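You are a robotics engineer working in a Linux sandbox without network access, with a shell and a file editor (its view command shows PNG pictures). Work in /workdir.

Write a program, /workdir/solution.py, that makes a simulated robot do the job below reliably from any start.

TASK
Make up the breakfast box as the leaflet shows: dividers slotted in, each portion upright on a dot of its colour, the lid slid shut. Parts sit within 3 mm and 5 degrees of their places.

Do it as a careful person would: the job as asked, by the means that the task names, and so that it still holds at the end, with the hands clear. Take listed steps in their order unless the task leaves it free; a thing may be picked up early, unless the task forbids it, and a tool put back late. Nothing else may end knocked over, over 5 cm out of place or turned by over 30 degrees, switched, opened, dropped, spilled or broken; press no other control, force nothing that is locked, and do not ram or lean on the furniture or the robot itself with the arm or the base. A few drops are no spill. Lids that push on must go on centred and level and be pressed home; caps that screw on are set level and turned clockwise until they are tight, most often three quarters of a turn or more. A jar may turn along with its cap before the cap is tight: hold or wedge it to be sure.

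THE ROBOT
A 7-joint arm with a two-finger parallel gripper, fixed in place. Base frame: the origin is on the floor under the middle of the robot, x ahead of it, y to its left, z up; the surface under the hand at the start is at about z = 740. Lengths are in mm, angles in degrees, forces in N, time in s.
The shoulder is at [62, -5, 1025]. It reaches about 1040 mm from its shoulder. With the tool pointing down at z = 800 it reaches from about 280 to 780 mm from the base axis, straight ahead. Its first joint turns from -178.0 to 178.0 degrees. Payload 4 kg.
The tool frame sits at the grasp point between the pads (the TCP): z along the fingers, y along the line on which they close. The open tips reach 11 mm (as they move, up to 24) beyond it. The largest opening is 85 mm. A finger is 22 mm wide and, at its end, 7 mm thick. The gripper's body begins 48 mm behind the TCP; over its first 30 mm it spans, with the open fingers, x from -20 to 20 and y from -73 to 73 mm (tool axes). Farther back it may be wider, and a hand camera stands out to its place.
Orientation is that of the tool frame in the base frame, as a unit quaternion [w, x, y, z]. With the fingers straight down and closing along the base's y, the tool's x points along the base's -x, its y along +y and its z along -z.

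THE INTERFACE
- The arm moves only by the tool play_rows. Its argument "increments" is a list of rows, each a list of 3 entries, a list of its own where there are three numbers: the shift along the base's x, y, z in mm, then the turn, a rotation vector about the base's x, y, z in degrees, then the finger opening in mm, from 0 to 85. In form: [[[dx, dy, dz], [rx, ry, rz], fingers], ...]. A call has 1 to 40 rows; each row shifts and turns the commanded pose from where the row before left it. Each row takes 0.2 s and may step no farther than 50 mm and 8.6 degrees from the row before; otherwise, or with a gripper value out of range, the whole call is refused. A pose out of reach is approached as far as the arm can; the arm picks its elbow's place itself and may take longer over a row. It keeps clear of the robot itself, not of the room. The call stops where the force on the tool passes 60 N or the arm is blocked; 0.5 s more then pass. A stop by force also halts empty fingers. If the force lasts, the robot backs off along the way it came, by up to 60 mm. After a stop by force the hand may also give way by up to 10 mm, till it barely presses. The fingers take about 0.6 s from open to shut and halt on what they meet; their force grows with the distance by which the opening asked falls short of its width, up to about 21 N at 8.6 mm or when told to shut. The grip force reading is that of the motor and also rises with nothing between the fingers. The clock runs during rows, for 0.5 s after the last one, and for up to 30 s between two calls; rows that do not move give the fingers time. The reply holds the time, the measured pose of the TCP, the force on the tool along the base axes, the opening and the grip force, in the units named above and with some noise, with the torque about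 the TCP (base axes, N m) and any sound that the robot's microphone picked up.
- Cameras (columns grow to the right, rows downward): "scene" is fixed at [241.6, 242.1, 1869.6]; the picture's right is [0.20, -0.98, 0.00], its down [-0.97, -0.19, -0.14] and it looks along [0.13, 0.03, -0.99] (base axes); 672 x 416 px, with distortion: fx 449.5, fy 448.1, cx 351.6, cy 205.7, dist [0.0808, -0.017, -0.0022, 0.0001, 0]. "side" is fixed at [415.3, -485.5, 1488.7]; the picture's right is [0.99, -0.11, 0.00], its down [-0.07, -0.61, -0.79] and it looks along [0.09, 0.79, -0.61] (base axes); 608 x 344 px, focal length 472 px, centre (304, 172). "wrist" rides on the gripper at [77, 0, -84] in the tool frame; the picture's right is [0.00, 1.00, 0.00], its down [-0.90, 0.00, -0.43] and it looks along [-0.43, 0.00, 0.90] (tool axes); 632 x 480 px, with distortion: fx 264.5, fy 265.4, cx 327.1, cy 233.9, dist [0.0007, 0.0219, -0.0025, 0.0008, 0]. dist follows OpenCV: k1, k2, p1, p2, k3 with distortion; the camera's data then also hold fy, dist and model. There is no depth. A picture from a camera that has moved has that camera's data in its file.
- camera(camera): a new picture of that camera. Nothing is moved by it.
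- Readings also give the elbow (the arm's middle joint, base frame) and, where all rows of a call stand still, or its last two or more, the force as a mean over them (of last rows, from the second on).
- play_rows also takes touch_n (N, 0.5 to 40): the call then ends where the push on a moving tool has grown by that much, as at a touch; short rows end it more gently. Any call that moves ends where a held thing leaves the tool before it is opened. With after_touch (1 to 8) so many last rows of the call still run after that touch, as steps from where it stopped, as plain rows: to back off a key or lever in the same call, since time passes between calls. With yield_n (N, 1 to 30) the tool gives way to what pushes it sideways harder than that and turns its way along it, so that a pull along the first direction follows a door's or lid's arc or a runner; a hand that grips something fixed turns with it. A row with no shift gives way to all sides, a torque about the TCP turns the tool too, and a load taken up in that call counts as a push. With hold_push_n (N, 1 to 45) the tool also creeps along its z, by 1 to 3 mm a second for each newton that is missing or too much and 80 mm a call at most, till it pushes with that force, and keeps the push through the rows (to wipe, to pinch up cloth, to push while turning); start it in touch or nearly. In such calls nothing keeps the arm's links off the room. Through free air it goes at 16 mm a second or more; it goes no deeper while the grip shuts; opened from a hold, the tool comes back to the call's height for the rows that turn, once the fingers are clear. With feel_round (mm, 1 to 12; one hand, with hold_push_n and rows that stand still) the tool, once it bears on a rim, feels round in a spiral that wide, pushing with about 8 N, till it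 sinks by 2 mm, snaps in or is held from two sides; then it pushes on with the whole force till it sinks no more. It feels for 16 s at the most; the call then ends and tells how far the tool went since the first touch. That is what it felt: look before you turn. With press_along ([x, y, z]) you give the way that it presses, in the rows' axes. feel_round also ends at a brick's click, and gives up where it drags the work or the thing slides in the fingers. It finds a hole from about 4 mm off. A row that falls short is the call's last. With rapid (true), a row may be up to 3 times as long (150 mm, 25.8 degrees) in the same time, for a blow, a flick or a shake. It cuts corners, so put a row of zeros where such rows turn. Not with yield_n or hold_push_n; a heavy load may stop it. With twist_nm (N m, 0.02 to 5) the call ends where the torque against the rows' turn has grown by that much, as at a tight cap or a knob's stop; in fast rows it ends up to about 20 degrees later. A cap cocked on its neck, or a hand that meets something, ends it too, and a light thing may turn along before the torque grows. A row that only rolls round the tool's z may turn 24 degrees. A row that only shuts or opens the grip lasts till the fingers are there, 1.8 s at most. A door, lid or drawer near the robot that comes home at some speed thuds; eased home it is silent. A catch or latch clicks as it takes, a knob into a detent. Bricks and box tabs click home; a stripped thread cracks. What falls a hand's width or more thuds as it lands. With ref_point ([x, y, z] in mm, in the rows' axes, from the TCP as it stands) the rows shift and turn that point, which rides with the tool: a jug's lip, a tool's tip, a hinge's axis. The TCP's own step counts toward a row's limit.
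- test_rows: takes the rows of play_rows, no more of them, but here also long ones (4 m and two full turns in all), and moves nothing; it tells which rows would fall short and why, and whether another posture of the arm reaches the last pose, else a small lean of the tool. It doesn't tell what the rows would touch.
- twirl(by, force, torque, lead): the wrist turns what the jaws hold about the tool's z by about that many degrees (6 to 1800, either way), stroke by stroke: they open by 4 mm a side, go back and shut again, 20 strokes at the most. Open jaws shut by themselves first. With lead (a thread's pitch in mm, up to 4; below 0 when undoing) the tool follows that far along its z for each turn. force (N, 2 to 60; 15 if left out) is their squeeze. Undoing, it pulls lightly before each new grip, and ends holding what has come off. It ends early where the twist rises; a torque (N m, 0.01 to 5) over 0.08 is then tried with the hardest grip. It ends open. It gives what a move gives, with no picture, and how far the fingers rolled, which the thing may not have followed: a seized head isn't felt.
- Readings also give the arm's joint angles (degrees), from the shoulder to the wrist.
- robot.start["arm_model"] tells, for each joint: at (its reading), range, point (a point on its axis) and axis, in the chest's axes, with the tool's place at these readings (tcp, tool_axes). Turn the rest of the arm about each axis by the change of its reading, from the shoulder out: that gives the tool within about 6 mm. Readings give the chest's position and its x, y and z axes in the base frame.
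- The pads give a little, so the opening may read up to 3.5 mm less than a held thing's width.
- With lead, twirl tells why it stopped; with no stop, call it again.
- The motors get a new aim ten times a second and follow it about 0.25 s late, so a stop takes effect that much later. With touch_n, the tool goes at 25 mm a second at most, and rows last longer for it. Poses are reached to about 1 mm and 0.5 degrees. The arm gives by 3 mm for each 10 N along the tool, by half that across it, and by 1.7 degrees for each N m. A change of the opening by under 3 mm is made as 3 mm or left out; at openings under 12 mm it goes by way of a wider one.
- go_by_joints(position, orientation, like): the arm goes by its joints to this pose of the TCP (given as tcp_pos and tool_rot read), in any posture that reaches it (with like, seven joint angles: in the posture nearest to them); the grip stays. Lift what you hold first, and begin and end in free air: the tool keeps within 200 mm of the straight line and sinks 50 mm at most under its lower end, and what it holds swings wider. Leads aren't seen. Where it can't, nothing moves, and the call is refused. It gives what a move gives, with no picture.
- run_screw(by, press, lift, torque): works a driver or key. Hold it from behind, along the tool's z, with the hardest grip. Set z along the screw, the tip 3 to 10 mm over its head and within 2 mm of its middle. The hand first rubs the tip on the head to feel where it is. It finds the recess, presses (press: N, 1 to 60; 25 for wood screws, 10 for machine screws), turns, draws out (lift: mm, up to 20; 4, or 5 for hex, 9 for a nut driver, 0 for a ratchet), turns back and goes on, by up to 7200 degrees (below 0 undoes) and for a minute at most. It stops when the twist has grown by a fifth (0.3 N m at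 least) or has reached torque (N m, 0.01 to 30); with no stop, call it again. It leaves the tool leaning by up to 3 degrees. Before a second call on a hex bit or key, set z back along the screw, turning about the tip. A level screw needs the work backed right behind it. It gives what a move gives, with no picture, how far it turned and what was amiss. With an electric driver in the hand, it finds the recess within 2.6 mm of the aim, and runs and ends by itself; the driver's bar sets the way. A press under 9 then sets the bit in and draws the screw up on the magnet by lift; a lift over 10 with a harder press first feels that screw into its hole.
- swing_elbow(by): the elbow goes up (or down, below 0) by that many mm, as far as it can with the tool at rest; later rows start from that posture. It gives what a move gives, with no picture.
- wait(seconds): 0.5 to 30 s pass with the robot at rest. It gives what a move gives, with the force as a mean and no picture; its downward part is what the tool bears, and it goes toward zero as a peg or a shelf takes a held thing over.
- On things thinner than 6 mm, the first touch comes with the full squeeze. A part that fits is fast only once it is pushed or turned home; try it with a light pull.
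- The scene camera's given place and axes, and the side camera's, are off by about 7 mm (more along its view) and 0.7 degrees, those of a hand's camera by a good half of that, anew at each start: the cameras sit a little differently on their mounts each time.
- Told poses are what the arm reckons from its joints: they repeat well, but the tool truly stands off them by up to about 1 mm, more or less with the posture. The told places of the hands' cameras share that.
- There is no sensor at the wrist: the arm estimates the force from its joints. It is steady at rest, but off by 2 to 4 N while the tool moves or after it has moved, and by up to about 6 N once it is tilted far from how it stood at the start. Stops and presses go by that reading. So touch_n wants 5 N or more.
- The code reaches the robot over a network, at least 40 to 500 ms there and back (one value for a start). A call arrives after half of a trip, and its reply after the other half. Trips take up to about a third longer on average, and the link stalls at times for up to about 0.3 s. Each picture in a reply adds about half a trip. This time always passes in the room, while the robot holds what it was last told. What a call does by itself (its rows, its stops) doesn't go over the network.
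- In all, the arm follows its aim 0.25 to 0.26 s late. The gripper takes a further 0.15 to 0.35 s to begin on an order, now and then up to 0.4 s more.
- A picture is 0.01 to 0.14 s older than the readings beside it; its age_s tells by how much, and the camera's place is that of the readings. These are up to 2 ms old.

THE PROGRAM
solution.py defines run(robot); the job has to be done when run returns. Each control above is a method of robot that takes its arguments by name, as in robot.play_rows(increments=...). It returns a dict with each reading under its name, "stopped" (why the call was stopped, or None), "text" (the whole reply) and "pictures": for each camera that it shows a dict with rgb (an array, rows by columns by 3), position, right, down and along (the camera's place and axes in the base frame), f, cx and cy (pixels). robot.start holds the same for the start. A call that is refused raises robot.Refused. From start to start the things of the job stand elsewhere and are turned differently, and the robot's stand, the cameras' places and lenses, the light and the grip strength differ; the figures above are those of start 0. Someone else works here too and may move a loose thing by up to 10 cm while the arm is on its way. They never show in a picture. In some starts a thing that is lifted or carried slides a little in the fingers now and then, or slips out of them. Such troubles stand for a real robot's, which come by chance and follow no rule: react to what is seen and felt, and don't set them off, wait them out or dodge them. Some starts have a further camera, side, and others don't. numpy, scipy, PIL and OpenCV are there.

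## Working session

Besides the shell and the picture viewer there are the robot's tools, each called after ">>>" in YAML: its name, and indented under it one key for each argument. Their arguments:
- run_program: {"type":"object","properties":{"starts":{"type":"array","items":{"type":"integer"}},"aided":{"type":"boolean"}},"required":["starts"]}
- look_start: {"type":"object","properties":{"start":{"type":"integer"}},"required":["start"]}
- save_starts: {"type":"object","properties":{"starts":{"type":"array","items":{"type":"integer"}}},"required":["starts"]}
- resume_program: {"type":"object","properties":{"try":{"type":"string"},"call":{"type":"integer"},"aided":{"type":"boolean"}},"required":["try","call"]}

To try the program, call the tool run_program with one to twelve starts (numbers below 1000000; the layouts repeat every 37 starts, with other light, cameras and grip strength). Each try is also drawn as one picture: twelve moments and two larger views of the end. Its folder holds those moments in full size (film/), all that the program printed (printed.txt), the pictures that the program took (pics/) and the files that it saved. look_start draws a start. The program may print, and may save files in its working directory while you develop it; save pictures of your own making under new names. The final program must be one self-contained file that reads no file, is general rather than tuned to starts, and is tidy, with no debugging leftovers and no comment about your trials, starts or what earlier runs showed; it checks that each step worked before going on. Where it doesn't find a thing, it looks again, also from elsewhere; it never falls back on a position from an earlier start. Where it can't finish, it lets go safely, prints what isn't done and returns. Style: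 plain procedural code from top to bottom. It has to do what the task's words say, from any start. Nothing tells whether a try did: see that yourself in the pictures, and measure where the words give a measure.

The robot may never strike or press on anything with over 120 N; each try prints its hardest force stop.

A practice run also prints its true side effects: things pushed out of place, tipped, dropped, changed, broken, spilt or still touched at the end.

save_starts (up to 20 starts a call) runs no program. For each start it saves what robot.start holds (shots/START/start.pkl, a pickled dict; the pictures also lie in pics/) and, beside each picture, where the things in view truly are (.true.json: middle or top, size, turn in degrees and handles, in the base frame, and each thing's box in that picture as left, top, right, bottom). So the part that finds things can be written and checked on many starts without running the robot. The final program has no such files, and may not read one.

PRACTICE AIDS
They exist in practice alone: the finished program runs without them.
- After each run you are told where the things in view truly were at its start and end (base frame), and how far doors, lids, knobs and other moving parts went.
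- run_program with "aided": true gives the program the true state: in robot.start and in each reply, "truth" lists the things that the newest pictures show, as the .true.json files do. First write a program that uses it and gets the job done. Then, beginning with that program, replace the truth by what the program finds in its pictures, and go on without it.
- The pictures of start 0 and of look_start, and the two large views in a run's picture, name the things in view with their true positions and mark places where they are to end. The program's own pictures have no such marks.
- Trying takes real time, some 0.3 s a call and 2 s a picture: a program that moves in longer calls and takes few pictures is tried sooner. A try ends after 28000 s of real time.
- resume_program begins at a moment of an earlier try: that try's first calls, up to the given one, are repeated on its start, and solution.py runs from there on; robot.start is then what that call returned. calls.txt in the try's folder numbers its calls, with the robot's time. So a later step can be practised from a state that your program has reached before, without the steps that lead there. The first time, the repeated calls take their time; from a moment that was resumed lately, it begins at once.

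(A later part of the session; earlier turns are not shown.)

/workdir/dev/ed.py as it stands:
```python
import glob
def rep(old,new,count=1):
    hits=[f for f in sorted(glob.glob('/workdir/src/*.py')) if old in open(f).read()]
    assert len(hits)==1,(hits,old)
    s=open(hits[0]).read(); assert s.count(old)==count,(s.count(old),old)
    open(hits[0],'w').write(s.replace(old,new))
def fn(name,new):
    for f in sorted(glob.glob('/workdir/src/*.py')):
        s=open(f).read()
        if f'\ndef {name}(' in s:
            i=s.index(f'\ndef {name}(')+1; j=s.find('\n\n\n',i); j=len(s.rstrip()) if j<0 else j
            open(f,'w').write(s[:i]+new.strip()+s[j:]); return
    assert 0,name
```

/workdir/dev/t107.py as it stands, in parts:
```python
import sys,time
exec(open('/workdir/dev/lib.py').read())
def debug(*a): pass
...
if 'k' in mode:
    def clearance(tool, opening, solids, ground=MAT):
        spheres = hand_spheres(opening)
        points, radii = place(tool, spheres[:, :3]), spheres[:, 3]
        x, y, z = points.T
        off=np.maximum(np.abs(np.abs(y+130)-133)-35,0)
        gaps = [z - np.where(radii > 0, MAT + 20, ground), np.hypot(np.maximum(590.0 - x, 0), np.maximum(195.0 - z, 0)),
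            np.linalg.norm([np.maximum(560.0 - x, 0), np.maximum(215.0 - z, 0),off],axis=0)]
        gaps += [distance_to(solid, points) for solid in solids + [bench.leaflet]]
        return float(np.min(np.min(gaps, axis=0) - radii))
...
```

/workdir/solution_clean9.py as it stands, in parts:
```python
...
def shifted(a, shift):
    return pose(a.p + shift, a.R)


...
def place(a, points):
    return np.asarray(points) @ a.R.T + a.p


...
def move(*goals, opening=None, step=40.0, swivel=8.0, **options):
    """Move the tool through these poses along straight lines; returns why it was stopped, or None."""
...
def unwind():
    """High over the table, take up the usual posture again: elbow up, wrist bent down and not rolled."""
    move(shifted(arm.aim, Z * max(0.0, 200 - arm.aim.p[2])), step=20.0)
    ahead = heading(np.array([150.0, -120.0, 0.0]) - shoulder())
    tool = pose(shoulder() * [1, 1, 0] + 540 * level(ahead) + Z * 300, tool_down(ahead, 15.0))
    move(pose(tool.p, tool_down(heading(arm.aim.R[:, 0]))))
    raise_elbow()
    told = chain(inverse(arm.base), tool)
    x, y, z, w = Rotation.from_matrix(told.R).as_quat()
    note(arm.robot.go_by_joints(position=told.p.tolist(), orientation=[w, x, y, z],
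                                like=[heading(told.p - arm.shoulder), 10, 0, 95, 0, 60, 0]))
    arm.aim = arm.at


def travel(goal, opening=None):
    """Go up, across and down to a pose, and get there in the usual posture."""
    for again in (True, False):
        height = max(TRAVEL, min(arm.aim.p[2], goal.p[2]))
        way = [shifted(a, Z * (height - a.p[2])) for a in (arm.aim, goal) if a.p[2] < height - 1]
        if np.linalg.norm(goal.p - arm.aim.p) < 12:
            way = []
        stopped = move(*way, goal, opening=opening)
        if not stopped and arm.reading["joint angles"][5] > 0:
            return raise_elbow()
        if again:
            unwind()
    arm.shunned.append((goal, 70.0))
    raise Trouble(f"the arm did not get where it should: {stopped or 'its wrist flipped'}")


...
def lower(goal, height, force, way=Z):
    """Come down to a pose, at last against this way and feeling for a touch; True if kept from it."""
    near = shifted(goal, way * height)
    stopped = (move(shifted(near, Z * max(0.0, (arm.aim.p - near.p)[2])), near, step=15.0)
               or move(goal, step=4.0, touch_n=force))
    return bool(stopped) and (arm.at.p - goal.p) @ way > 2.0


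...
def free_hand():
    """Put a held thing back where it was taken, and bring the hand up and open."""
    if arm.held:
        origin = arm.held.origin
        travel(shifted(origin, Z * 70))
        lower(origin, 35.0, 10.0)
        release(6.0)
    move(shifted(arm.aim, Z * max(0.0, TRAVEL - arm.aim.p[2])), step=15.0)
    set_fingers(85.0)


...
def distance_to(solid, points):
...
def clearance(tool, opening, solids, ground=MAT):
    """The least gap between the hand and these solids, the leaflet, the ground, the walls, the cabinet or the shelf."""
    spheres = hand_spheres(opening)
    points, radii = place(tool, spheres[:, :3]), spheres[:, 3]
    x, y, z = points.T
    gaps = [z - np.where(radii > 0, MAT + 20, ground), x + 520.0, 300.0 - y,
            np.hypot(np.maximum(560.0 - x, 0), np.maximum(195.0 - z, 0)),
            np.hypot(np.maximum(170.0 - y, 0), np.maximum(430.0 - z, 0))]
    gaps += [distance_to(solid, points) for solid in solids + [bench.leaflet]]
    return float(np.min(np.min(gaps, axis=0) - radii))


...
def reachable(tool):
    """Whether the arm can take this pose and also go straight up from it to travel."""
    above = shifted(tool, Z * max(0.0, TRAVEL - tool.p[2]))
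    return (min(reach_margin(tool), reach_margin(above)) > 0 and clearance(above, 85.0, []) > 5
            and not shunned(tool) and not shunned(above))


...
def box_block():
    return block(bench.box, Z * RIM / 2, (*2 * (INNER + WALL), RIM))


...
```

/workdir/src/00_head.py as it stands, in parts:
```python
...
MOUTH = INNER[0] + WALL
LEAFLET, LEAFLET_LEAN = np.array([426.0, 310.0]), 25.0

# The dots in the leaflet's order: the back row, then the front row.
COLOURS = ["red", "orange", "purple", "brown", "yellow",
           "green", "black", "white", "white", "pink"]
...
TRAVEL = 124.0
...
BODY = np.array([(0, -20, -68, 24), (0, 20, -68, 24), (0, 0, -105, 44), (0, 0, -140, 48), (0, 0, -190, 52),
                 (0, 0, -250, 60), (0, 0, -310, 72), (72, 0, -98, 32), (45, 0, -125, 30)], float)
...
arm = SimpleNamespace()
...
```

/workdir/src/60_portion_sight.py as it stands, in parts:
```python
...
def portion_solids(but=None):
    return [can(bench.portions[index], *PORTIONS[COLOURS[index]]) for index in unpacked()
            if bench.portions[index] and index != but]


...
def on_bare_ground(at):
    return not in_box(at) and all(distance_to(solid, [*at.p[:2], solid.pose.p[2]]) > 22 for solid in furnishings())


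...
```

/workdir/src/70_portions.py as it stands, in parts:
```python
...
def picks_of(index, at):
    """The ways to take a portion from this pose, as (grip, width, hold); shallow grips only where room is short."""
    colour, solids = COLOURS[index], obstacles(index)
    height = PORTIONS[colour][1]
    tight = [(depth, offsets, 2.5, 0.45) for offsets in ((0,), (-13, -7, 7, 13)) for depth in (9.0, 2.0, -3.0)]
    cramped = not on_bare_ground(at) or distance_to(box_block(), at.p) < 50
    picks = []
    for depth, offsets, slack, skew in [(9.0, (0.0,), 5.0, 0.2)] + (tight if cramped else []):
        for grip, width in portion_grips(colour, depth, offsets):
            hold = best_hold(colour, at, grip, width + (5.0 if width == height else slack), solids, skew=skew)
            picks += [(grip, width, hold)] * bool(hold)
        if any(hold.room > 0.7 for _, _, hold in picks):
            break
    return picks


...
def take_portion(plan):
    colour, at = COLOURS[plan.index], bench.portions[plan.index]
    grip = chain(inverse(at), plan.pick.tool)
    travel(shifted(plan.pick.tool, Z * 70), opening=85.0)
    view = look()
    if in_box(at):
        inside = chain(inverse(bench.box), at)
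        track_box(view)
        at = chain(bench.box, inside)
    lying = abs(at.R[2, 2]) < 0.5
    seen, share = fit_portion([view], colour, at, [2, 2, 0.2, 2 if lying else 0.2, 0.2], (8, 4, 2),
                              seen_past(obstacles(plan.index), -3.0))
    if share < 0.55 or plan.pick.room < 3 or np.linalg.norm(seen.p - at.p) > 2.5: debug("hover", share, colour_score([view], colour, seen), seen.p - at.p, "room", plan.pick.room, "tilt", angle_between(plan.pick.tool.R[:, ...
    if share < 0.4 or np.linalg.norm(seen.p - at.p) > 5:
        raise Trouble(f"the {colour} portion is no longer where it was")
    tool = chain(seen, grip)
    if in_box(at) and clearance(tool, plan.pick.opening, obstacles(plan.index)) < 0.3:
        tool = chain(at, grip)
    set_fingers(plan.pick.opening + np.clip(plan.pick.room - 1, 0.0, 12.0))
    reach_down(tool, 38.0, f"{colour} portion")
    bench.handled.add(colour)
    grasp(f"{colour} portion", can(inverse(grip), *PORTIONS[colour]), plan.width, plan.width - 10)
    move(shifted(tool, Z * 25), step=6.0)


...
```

```bash
cd /workdir && rm -rf src_bak10 && cp -r src src_bak10 && cat > /tmp/e.py <<'EOF'
import sys; sys.path.append('/workdir/dev')
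from ed import *
rep('''LEAFLET, LEAFLET_LEAN = np.array([426.0, 310.0]), 25.0
''','''LEAFLET, LEAFLET_LEAN = np.array([426.0, 310.0]), 25.0
# The cabinet that hangs over the table's end: x of its knobs and z of its underside.
CABINET = np.array([560.0, 195.0])
''')
rep('''def clearance(tool,''','''def cabinet_gap(points):
    return np.linalg.norm(np.maximum(CABINET - points[..., ::2], 0), axis=-1)


def lifted(tool, height):
    """A pose this much higher: straight up, or drawn back aslant where the cabinet hangs in the way."""
    height, body = max(height, 0.0), place(tool, BODY[:, :3])
    rises = np.linspace(0, max(height, TRAVEL - tool.p[2]), 7)[1:, None, None]
    for slant in np.arange(0, 3.1, 0.25):
        if np.min(cabinet_gap(body + rises * (Z - slant * X)) - BODY[:, 3]) > 5:
            break
    return shifted(tool, height * (Z - slant * X))


def clearance(tool,''')
rep('''x + 520.0, 300.0 - y,
            np.hypot(np.maximum(560.0 - x, 0), np.maximum(195.0 - z, 0)),
''','''x + 520.0, 300.0 - y, cabinet_gap(points),
''')
rep('''    """Whether the arm can take this pose and also go straight up from it to travel."""
    above = shifted(tool, Z * max(0.0, TRAVEL - tool.p[2]))
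''','''    """Whether the arm can take this pose and go up from it to travel: straight up, unless it is at the cabinet."""
    rise = max(0.0, TRAVEL - tool.p[2])
    above = lifted(tool, rise) if tool.p[0] > CABINET[0] - 30 else shifted(tool, Z * rise)
''')
rep("way = [shifted(a, Z * (height - a.p[2])) for a in","way = [lifted(a, height - a.p[2]) for a in")
rep("move(shifted(arm.aim, Z * max(0.0, 200 - arm.aim.p[2])), step=20.0)","move(lifted(arm.aim, 200 - arm.aim.p[2]), step=20.0)")
rep("stopped = (move(shifted(near, Z * max(0.0, (arm.aim.p - near.p)[2])), near, step=15.0)\n               or move(goal, step=4.0, touch_n=force))",
    "stopped = move(lifted(near, (arm.aim.p - near.p)[2]), near, step=15.0) or move(goal, step=4.0, touch_n=force)")
rep("travel(shifted(origin, Z * 70))","travel(lifted(origin, 70.0))")
rep("move(shifted(arm.aim, Z * max(0.0, TRAVEL - arm.aim.p[2])), step=15.0)","move(lifted(arm.aim, TRAVEL - arm.aim.p[2]), step=15.0)")
rep("travel(shifted(plan.pick.tool, Z * 70), opening=85.0)","travel(lifted(plan.pick.tool, 70.0), opening=85.0)")
rep('''    cramped = not on_bare_ground(at) or distance_to(box_block(), at.p) < 50
''','''    alone = all(distance_to(solid, at.p) > 70 for solid in portion_solids(index))
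    cramped = alone or not on_bare_ground(at) or distance_to(box_block(), at.p) < 50
''')
rep('''as (grip, width, hold); shallow grips only where room is short."""''','''as (grip, width, hold).

    Shallow and skewed grips are only for where room is short and moving a neighbour would not make more.
    """''')
EOF
python3 /tmp/e.py; python3 final.py; grep -n "def views_round" -A6 src/*.py; export OMP_NUM_THREADS=1; (timeout 280 python3 dev/t107.py - & timeout 280 python3 dev/t107.py k; wait)
```

```text
undefined set()
lines 2574 long []
src/45_hunt.py:119:def views_round(spot, distance, apart, sides=3):
src/45_hunt.py-120-    """Views of a spot from different sides."""
src/45_hunt.py-121-    ahead = outward_yaw(spot)
src/45_hunt.py-122-    return [look_at(spot + apart * shift * level(ahead + angle), distance, ahead, 30.0)
src/45_hunt.py-123-            for shift, angle in ((1.0, 90), (0.75, 180), (1.0, -90), (1.3, 0))[:sides]]
src/45_hunt.py-124-
src/45_hunt.py-125-
k {555: 30, 575: 28, 595: 28, 615: 21} of 30
- {555: 29, 575: 26, 595: 19, 615: 17} of 30
```

```bash
cd /workdir && ls && wc -l src/*.py solution.py && cat build.sh final.py && grep -n "CABINET\|cabinet_gap\|lifted" -r src
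```

```text
__pycache__
build.sh
dev
final.py
mont.py
pics
runs
shots
show.sh
solution.py
solution_clean9.py
src
src_bak1
src_bak10
src_bak2
src_bak3
src_bak4
src_bak5
src_bak6
src_bak7
src_bak8
src_bak9
start0
stats_.py
v
    85 src/00_head.py
    66 src/10_geom.py
   219 src/20_arm.py
    80 src/25_clear.py
   291 src/30_cam.py
   229 src/40_box.py
   154 src/45_hunt.py
   266 src/50_dividers.py
   226 src/55_fallen.py
   342 src/60_portion_sight.py
   342 src/70_portions.py
   281 src/80_lid.py
    32 src/90_run.py
  2573 solution.py
  5186 total
#!/bin/sh
# concatenates the source parts (and optionally a dev file that overrides run) into solution.py
cd /workdir; cat src/*.py $@ > solution.py; python3 -m py_compile solution.py
import glob,re,ast,builtins,sys
text=''.join(open(f).read() for f in sorted(glob.glob('src/*.py')))
out=[]
for line in text.split('\n'):
    s=line.strip()
    if re.match(r'debug\w*\(',s) or re.match(r'if .*: debug\w*\(',s) or s.startswith('debug_set') or s=='old = bench.box':
        continue
    out.append(line)
text='\n'.join(out).rstrip()+'\n'
assert 'debug' not in text
open('solution.py','w').write(text)
tree=ast.parse(text)
names=[n.id for n in ast.walk(tree) if isinstance(n,ast.Name) and isinstance(n.ctx,ast.Load)]
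for n in tree.body:
    if isinstance(n,ast.FunctionDef):
        if n.name not in names and n.name!='run': print('unused function',n.name)
        loads={m.id for m in ast.walk(n) if isinstance(m,ast.Name) and isinstance(m.ctx,ast.Load)}
        stores={m.id for m in ast.walk(n) if isinstance(m,ast.Name) and isinstance(m.ctx,ast.Store)}|{a.arg for a in n.args.args}
        for u in stores-loads-{'_'}: print('unused',n.name,u)
    if isinstance(n,ast.Assign):
        for m in ast.walk(n):
            if isinstance(m,ast.Name) and isinstance(m.ctx,ast.Store) and m.id not in names: print('unused global',m.id)
defined={m.id for m in ast.walk(tree) if isinstance(m,ast.Name) and isinstance(m.ctx,ast.Store)}|{m.name for m in ast.walk(tree) if isinstance(m,(ast.FunctionDef,ast.ClassDef,ast.ExceptHandler))}|{m.arg for m in ast.walk(tree) if isinstance(m,ast.arg)}|{(m.asname or m.name) for m in ast.walk(tree) if isinstance(m,ast.alias)}
print('undefined',set(names)-defined-set(dir(builtins)))
print('lines',len(out),'long',[(i+1,len(l)) for i,l in enumerate(out) if len(l)>120])
src/70_portions.py:185:    travel(lifted(plan.pick.tool, 70.0), opening=85.0)
src/00_head.py:33:CABINET = np.array([560.0, 195.0])
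src/25_clear.py:42:def cabinet_gap(points):
src/25_clear.py:43:    return np.linalg.norm(np.maximum(CABINET - points[..., ::2], 0), axis=-1)
src/25_clear.py:46:def lifted(tool, height):
src/25_clear.py:51:        if np.min(cabinet_gap(body + rises * (Z - slant * X)) - BODY[:, 3]) > 5:
src/25_clear.py:61:    gaps = [z - np.where(radii > 0, MAT + 20, ground), x + 520.0, 300.0 - y, cabinet_gap(points),
src/25_clear.py:76:    above = lifted(tool, rise) if tool.p[0] > CABINET[0] - 30 else shifted(tool, Z * rise)
src/20_arm.py:128:    move(lifted(arm.aim, 200 - arm.aim.p[2]), step=20.0)
src/20_arm.py:144:        way = [lifted(a, height - a.p[2]) for a in (arm.aim, goal) if a.p[2] < height - 1]
src/20_arm.py:173:    stopped = move(lifted(near, (arm.aim.p - near.p)[2]), near, step=15.0) or move(goal, step=4.0, touch_n=force)
src/20_arm.py:203:        travel(lifted(origin, 70.0))
src/20_arm.py:206:    move(lifted(arm.aim, TRAVEL - arm.aim.p[2]), step=15.0)
```

```bash
cd /workdir && cat src/00_head.py src/10_geom.py src/20_arm.py src/25_clear.py
```

```text
"""Make up the breakfast box: dividers, back row, front row, sliding lid.

Lengths are in mm and angles in degrees. Once the box is found, all poses are
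in the bench frame: the origin is in the middle of the box's floor as it first
stood, x runs along the box toward the end where the lid goes in, y toward the
back row, z up.
"""
import functools
import itertools
import math
from types import SimpleNamespace

import cv2
import numpy as np
from scipy.ndimage import gaussian_filter1d, map_coordinates
from scipy.optimize import least_squares, linear_sum_assignment, linprog
from scipy.signal import find_peaks
from scipy.spatial.transform import Rotation

# The box and its parts.
FLOOR_IN_BASE = 755.2
MAT, TABLE, TABLE_EDGE = -6.0, -15.0, -290.0
PITCH, DOT_RADIUS = 64.0, 19.0
INNER, WALL = np.array([158.0, 62.0]), 8.0
RIM, SILL = 61.5, 51.5
LONG, SHORT, THICK, HIGH = 315.0, 123.0, 4.0, 34.0
LONG_RACK, SHORT_RACK, RACK_HEIGHT = np.array([180.0, 28.0]), np.array([80.0, 166.0]), 14.0
LID, HANDLE = np.array([324.0, 131.0, 5.0]), np.array([48.0, 15.0, 18.0])
GROOVE, LID_PLAY, LID_SHUT = 52.0, 0.8, 4.0
MOUTH = INNER[0] + WALL
LEAFLET, LEAFLET_LEAN = np.array([426.0, 310.0]), 25.0
# The cabinet that hangs over the table's end: x of its knobs and z of its underside.
CABINET = np.array([560.0, 195.0])

# The dots in the leaflet's order: the back row, then the front row.
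COLOURS = ["red", "orange", "purple", "brown", "yellow",
           "green", "black", "white", "white", "pink"]
DOTS = np.array([[(i - 2) * PITCH, side * PITCH / 2, 0.0]
                 for side in (1, -1) for i in range(5)])

# How each dot differs from the wood around it, in lightness, redness and yellowness.
DOT_SHADES = {"red": (-0.38, 0.5, -0.05), "orange": (-0.21, 0.14, 0.3), "purple": (-0.39, 0.09, -0.48),
              "brown": (-0.41, 0.08, -0.11), "yellow": (-0.03, 0.0, 0.3), "green": (-0.44, -0.52, -0.23),
              "black": (-0.85, -0.12, -0.35), "white": (0.32, -0.15, -0.39), "pink": (0.09, 0.13, -0.27)}

# Each surface's palest and deepest tone, against white and the picture's middle lightness.
TONES = {"red": ((0.15, 0.35, 0.13), (-0.7, 1.25, 0.63)), "orange": ((0.3, 0.38, 0.52), (-0.35, 0.66, 1.6)),
         "purple": ((0.1, 0.12, -0.12), (-0.6, 0.5, -0.45)), "brown": ((-0.1, 0.16, 0.16), (-0.75, 0.35, 0.46)),
         "yellow": ((0.35, 0.09, 0.52), (-0.1, 0.15, 1.35)), "green": ((0.1, -0.2, 0.05), (-0.55, -0.6, 0.15)),
         "black": ((-0.1, -0.02, -0.04), (-1.4, 0.03, 0.02)), "white": ((0.75, -0.02, -0.04), (0.2, -0.04, -0.06)),
         "pink": ((0.5, 0.24, -0.02), (-0.1, 0.39, 0.02)), "mat": ((0.05, -0.13, -0.21), (-0.3, -0.21, -0.33)),
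         "wood": ((0.35, 0.11, 0.25), (-0.1, 0.18, 0.4), (0.45, 0.12, 0.38), (-0.5, 0.27, 0.75))}

# The portions: radius and height by colour. Those in JARS have a white label and a rounded, glossy foot.
PORTIONS = {"red": (19.0, 46.0), "orange": (19.0, 46.0), "purple": (19.0, 46.0), "brown": (19.0, 46.0),
            "yellow": (18.5, 46.0), "green": (18.5, 44.0), "black": (18.5, 44.0),
            "white": (18.5, 40.0), "pink": (18.5, 40.0)}
JARS = ("red", "orange", "purple", "brown")
ROUNDING = {True: (1.5, 4.0), False: (0.5, 0.5)}
LABEL_EDGES = (-14.0, 2.8)
PLAIN = {True: 0.024, False: 0.01}
RELEASE = 3.5
ASTRIDE = 28.5

# The arm.
UPPER_ARM, FOREARM, WRIST_TO_TCP = 420.8, 314.3, 309.5
TRAVEL = 124.0
# Sections of a finger: how far behind the tip, how thick from the pad's face, half the width.
FINGER = ([(back, 7.3, 11.0) for back in np.arange(0, 37, 3.5)]
          + [(back, 13.5, 7.0) for back in np.arange(6.5, 39, 3.5)]
          + [(40, 17.0, 13), (45, 24.5, 14), (50, 29.0, 14), (55, 33.7, 14), (63, 33.7, 18), (71, 33.7, 20)])
# Spheres round the gripper's body, its camera and the wrist: x, y, z and radius in the tool frame.
BODY = np.array([(0, -20, -68, 24), (0, 20, -68, 24), (0, 0, -105, 44), (0, 0, -140, 48), (0, 0, -190, 52),
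                 (0, 0, -250, 60), (0, 0, -310, 72), (72, 0, -98, 32), (45, 0, -125, 30)], float)
X, Y, Z = np.eye(3)
ORIGIN = SimpleNamespace(p=np.zeros(3), R=np.eye(3))

arm = SimpleNamespace()
bench = SimpleNamespace(astray=None, dividers=0, portions=[None] * len(COLOURS), packed=set(), handled=set(), lid=None)


class Trouble(Exception):
    """A step that could not be done."""


# ---------------------------------------------------------------- geometry

def turn(vector):
    return Rotation.from_rotvec(vector, degrees=True).as_matrix()


def turn_of(R):
    return Rotation.from_matrix(R).as_rotvec(degrees=True)


def unit(v):
    return v / np.maximum(np.linalg.norm(v, axis=-1, keepdims=True), 1e-9)


def wrap(angle, period=360.0):
    return (angle + period / 2) % period - period / 2


def heading(v):
    return math.degrees(math.atan2(v[1], v[0]))


def level(angle):
    """The level unit vector with this heading."""
    return np.array([math.cos(math.radians(angle)), math.sin(math.radians(angle)), 0.0])


def angle_between(a, b):
    return math.degrees(math.atan2(np.linalg.norm(np.cross(a, b)), np.dot(a, b)))


def tool_down(yaw, tilt=0.0):
    """Fingers down, the camera toward yaw; a positive tilt points them that way too."""
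    return turn(Z * yaw) @ np.diag([1.0, -1.0, -1.0]) @ turn(Y * tilt)


def pose(p, R):
    return SimpleNamespace(p=np.array(p, float), R=np.array(R, float))


def chain(a, b):
    """Pose b, given in the frame of pose a, in a's own frame of reference."""
    return pose(a.p + a.R @ b.p, a.R @ b.R)


def inverse(a):
    return pose(-a.p @ a.R, a.R.T)


def shifted(a, shift):
    return pose(a.p + shift, a.R)


def nudged(a, x):
    """Pose a, shifted by x[:3] and turned by x[3:6] in its own axes."""
    return chain(a, pose(x[:3], turn(x[3:6])))


def place(a, points):
    return np.asarray(points) @ a.R.T + a.p


def local(a, points):
    return (np.asarray(points) - a.p) @ a.R


# --------------------------------------------------------------------- arm

def start_arm(robot):
    model = robot.start["arm_model"]
    arm.robot = robot
    arm.base = ORIGIN
    arm.shoulder = np.array(robot.start["chest position"]) + [*model["point"][0][:2], model["point"][1][2]]
    arm.opening = 85.0
    arm.camera_error = np.zeros(6)
    arm.gain = np.ones(3, np.float32)
    arm.mounts = []
    arm.held = None
    arm.shunned = []
    note(robot.start)
    arm.aim = arm.at
    note_mount(robot.start["pictures"]["wrist"])


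def note(reply):
    w, x, y, z = reply["tool_rot"]
    arm.reading = reply
    arm.at = chain(arm.base, pose(reply["tcp_pos"], Rotation.from_quat([x, y, z, w]).as_matrix()))
    arm.width = reply["gripper_width"]
    arm.force = arm.base.R @ reply["force"]


def use_frame(frame):
    """Reckon all poses from now on in this frame, which is given in the present one."""
    back = inverse(frame)
    arm.base, arm.aim, arm.at = (chain(back, a) for a in (arm.base, arm.aim, arm.at))


def shoulder():
    return place(arm.base, arm.shoulder)


def raised_arm(tool):
    """The upper arm and the forearm as vectors, with the elbow at its highest; None if out of reach."""
    span = tool.p - WRIST_TO_TCP * tool.R[:, 2] - shoulder()
    length = np.linalg.norm(span)
    if length > UPPER_ARM + FOREARM - 1 or math.hypot(*span[:2]) < 240:
        return None
    along = span / length
    foot = (UPPER_ARM ** 2 - FOREARM ** 2 + length ** 2) / (2 * length)
    upper = foot * along + math.sqrt(UPPER_ARM ** 2 - foot ** 2) * unit(Z - along * along[2])
    return upper, span - upper


def reach_margin(tool, least_bend=2.0, most_elbow=135.0):
    """Degrees left to the nearest limit of elbow and wrist with the elbow up; below 0 if out of reach.

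    The wrist has to stay bent downward: where it passes through straight, it flips.
    """
    z, links = tool.R[:, 2], raised_arm(tool)
    if links is None:
        return -90.0
    upper, fore = links
    elbow, wrist = angle_between(upper, fore), angle_between(fore, z)
    roll = angle_between(np.cross(z, np.cross(fore, z)), tool.R[:, 0])
    bend = math.degrees(math.atan2(np.cross(fore, z) @ unit(np.cross(upper, fore)), fore @ z))
    return min(elbow - 28, most_elbow - elbow, wrist - 20, 108 - wrist, 150 - roll, bend - least_bend)


def swing_and_yaw(tool, roll=0.0):
    """The tool's lean and its yaw, the yaw unwrapped so that the last joint lies near roll."""
    z = tool.R[:, 2]
    swing = unit(np.cross(-Z, z)) * angle_between(-Z, z)
    ahead = heading(arm.base.R[:, 0])
    outward = ahead + wrap(heading(tool.p - WRIST_TO_TCP * z - shoulder()) - ahead)
    return swing, outward + roll + wrap(heading(turn(-swing) @ tool.R[:, 0]) - outward - roll)


def play(rows, **options):
    """Play rows of (shift, turn, opening); returns why they were stopped, or None."""
    for first in range(0, len(rows), 40):
        batch = rows[first:first + 40]
        note(arm.robot.play_rows(
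            increments=[[(s @ arm.base.R).tolist(), (t @ arm.base.R).tolist(), min(float(g), 85.0)]
                        for s, t, g in batch],
            **options))
        for shift, rotation, arm.opening in batch:
            arm.aim = pose(arm.aim.p + shift, turn(rotation) @ arm.aim.R)
        stopped, error = arm.reading["stopped"], chain(inverse(arm.aim), arm.at)
        debug_lag(error)
        if np.linalg.norm(error.p) > 7 + 0.6 * np.linalg.norm(arm.force) or np.linalg.norm(turn_of(error.R)) > 5:
            stopped = stopped or "it fell short"
        if stopped:
            arm.aim = arm.at
        if arm.held and ("left the tool" in (stopped or "") or arm.width < arm.held.width - 5):
            name, arm.held = arm.held.name, None
            raise Trouble(f"the {name} slipped out of the fingers")
        if stopped:
            return stopped
    return None


def rows_to(goal, start, opening, step, swivel):
    roll = arm.reading["joint angles"][6]
    swing0, yaw0 = swing_and_yaw(start, roll if start is arm.aim else 0.0)
    swing1, yaw1 = swing_and_yaw(goal)
    count = max(1, math.ceil(np.linalg.norm(goal.p - start.p) / step),
                math.ceil((abs(yaw1 - yaw0) + np.linalg.norm(swing1 - swing0)) / swivel))
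    path = [turn(swing0 + (swing1 - swing0) * k) @ tool_down(yaw0 + (yaw1 - yaw0) * k)
            for k in np.linspace(0, 1, count + 1)]
    return [((goal.p - start.p) / count, turn_of(b @ a.T), opening) for a, b in zip(path, path[1:])]


def move(*goals, opening=None, step=40.0, swivel=8.0, **options):
    """Move the tool through these poses along straight lines; returns why it was stopped, or None."""
    opening = arm.opening if opening is None else opening
    rows = []
    for start, goal in zip((arm.aim, *goals), goals):
        rows += rows_to(goal, start, opening, step, swivel)
    return play(rows, **options)


def raise_elbow():
    """Keep the elbow up, away from the furniture."""
    links = raised_arm(arm.aim)
    if links:
        sag = (shoulder() + links[0] - place(arm.base, arm.reading["elbow"]))[2]
        if sag > 12:
            note(arm.robot.swing_elbow(by=float(sag)))


def unwind():
    """High over the table, take up the usual posture again: elbow up, wrist bent down and not rolled."""
    move(lifted(arm.aim, 200 - arm.aim.p[2]), step=20.0)
    ahead = heading(np.array([150.0, -120.0, 0.0]) - shoulder())
    tool = pose(shoulder() * [1, 1, 0] + 540 * level(ahead) + Z * 300, tool_down(ahead, 15.0))
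    move(pose(tool.p, tool_down(heading(arm.aim.R[:, 0]))))
    raise_elbow()
    told = chain(inverse(arm.base), tool)
    x, y, z, w = Rotation.from_matrix(told.R).as_quat()
    note(arm.robot.go_by_joints(position=told.p.tolist(), orientation=[w, x, y, z],
                                like=[heading(told.p - arm.shoulder), 10, 0, 95, 0, 60, 0]))
    arm.aim = arm.at


def travel(goal, opening=None):
    """Go up, across and down to a pose, and get there in the usual posture."""
    for again in (True, False):
        height = max(TRAVEL, min(arm.aim.p[2], goal.p[2]))
        way = [lifted(a, height - a.p[2]) for a in (arm.aim, goal) if a.p[2] < height - 1]
        if np.linalg.norm(goal.p - arm.aim.p) < 12:
            way = []
        stopped = move(*way, goal, opening=opening)
        if not stopped and arm.reading["joint angles"][5] > 0:
            return raise_elbow()
        debug("unwind", stopped, arm.reading["joint angles"])
        if again:
            unwind()
    arm.shunned.append((goal, 70.0))
    raise Trouble(f"the arm did not get where it should: {stopped or 'its wrist flipped'}")


def set_fingers(opening):
    still = np.zeros(3)
    return play([(still, still, opening)] * 2)


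def settle():
    """Let the arm come to rest; unless it presses on something, bring the reckoned aim toward the measured pose."""
    note(arm.robot.wait(seconds=0.5))
    error = chain(inverse(arm.aim), arm.at)
    if np.linalg.norm(arm.force) < 7:
        arm.aim = nudged(arm.aim, 0.3 * np.r_[error.p, turn_of(error.R)])


def lower(goal, height, force, way=Z):
    """Come down to a pose, at last against this way and feeling for a touch; True if kept from it."""
    near = shifted(goal, way * height)
    stopped = move(lifted(near, (arm.aim.p - near.p)[2]), near, step=15.0) or move(goal, step=4.0, touch_n=force)
    return bool(stopped) and (arm.at.p - goal.p) @ way > 2.0


def reach_down(tool, height, name, way=Z):
    """Come down to take a thing; a pose at which the fingers meet something is not tried again."""
    if lower(tool, height, 8.0, way):
        arm.shunned.append((tool, 10.0))
        raise Trouble(f"the fingers met something beside the {name}")


def grasp(name, solid, width, opening):
    """Shut the fingers on a thing of this width; solid is its shape in the tool's frame."""
    set_fingers(opening)
    if not width - 6 < arm.width < width + 4.5:
        raise Trouble(f"the {name} was missed")
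    arm.held = SimpleNamespace(name=name, width=arm.width, origin=arm.aim, **vars(solid))


def release(gap):
    """Open the fingers by this much and draw them up."""
    opening, arm.held = arm.held.width + gap, None
    set_fingers(opening)
    move(shifted(arm.aim, Z * 40), step=6.0)


def free_hand():
    """Put a held thing back where it was taken, and bring the hand up and open."""
    if arm.held:
        origin = arm.held.origin
        travel(lifted(origin, 70.0))
        lower(origin, 35.0, 10.0)
        release(6.0)
    move(lifted(arm.aim, TRAVEL - arm.aim.p[2]), step=15.0)
    set_fingers(85.0)


def tool_for(at):
    """The tool's pose that brings the held thing to this pose."""
    return chain(at, inverse(arm.held.pose))


def tip_reach(opening):
    """How far the fingertips stand out beyond the TCP."""
    return float(np.interp(opening, [0, 20, 40, 60, 85], [23.6, 23.7, 22.0, 18.7, 10.7]))


# --------------------------------------------------------------- clearance

def block(frame, centre, size):
    return SimpleNamespace(pose=chain(frame, pose(centre, np.eye(3))), half=np.array(size) / 2, round=False)


def can(frame, radius, height):
    return SimpleNamespace(pose=frame, half=np.array([radius, radius, height / 2]), round=True)


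def held_solids(tool):
    """What the hand holds, with the tool at this pose."""
    if arm.held is None:
        return []
    return [SimpleNamespace(pose=chain(tool, arm.held.pose), half=arm.held.half, round=arm.held.round)]


def distance_to(solid, points):
    inside = local(solid.pose, points)
    if solid.round:
        beyond = np.stack([np.hypot(inside[..., 0], inside[..., 1]), np.abs(inside[..., 2])], -1) - solid.half[1:]
    else:
        beyond = np.abs(inside) - solid.half
    return np.linalg.norm(np.maximum(beyond, 0), axis=-1) + np.minimum(beyond.max(axis=-1), 0)


def relief_under(points, solids):
    """For points at the level of the box's floor, the height of the mat or of the upright solid that is there."""
    return np.max([np.where(distance_to(solid, points + Z * solid.pose.p[2]) < 1, solid.pose.p[2] + solid.half[2], MAT)
                   for solid in solids], axis=0)


@functools.lru_cache(maxsize=None)
def hand_spheres(opening):
    tip = tip_reach(opening)
    fingers = [(x, side * (opening / 2 + out), tip - back, 0.0) for back, thick, half in FINGER
               for side in (1, -1) for out in np.linspace(0, thick, 5 if back < 7 else 2)
               for x in np.linspace(-half, half, 7 if back < 7 else 5)]
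    return np.vstack([fingers, BODY])


def cabinet_gap(points):
    return np.linalg.norm(np.maximum(CABINET - points[..., ::2], 0), axis=-1)


def lifted(tool, height):
    """A pose this much higher: straight up, or drawn back aslant where the cabinet hangs in the way."""
    height, body = max(height, 0.0), place(tool, BODY[:, :3])
    rises = np.linspace(0, max(height, TRAVEL - tool.p[2]), 7)[1:, None, None]
    for slant in np.arange(0, 3.1, 0.25):
        if np.min(cabinet_gap(body + rises * (Z - slant * X)) - BODY[:, 3]) > 5:
            break
    return shifted(tool, height * (Z - slant * X))


def clearance(tool, opening, solids, ground=MAT):
    """The least gap between the hand and these solids, the leaflet, the ground, the walls, the cabinet or the shelf."""
    spheres = hand_spheres(opening)
    points, radii = place(tool, spheres[:, :3]), spheres[:, 3]
    x, y, z = points.T
    gaps = [z - np.where(radii > 0, MAT + 20, ground), x + 520.0, 300.0 - y, cabinet_gap(points),
            np.hypot(np.maximum(170.0 - y, 0), np.maximum(430.0 - z, 0))]
    gaps += [distance_to(solid, points) for solid in solids + [bench.leaflet]]
    return float(np.min(np.min(gaps, axis=0) - radii))


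def shunned(tool):
    """Whether a pose is much like one that has failed in this step."""
    return any(np.linalg.norm(tool.p - failed.p) + np.linalg.norm(turn_of(tool.R @ failed.R.T)) / 2 < radius
               for failed, radius in arm.shunned)


def reachable(tool):
    """Whether the arm can take this pose and go up from it to travel: straight up, unless it is at the cabinet."""
    rise = max(0.0, TRAVEL - tool.p[2])
    above = lifted(tool, rise) if tool.p[0] > CABINET[0] - 30 else shifted(tool, Z * rise)
    return (min(reach_margin(tool), reach_margin(above)) > 0 and clearance(above, 85.0, []) > 5
            and not shunned(tool) and not shunned(above))
```

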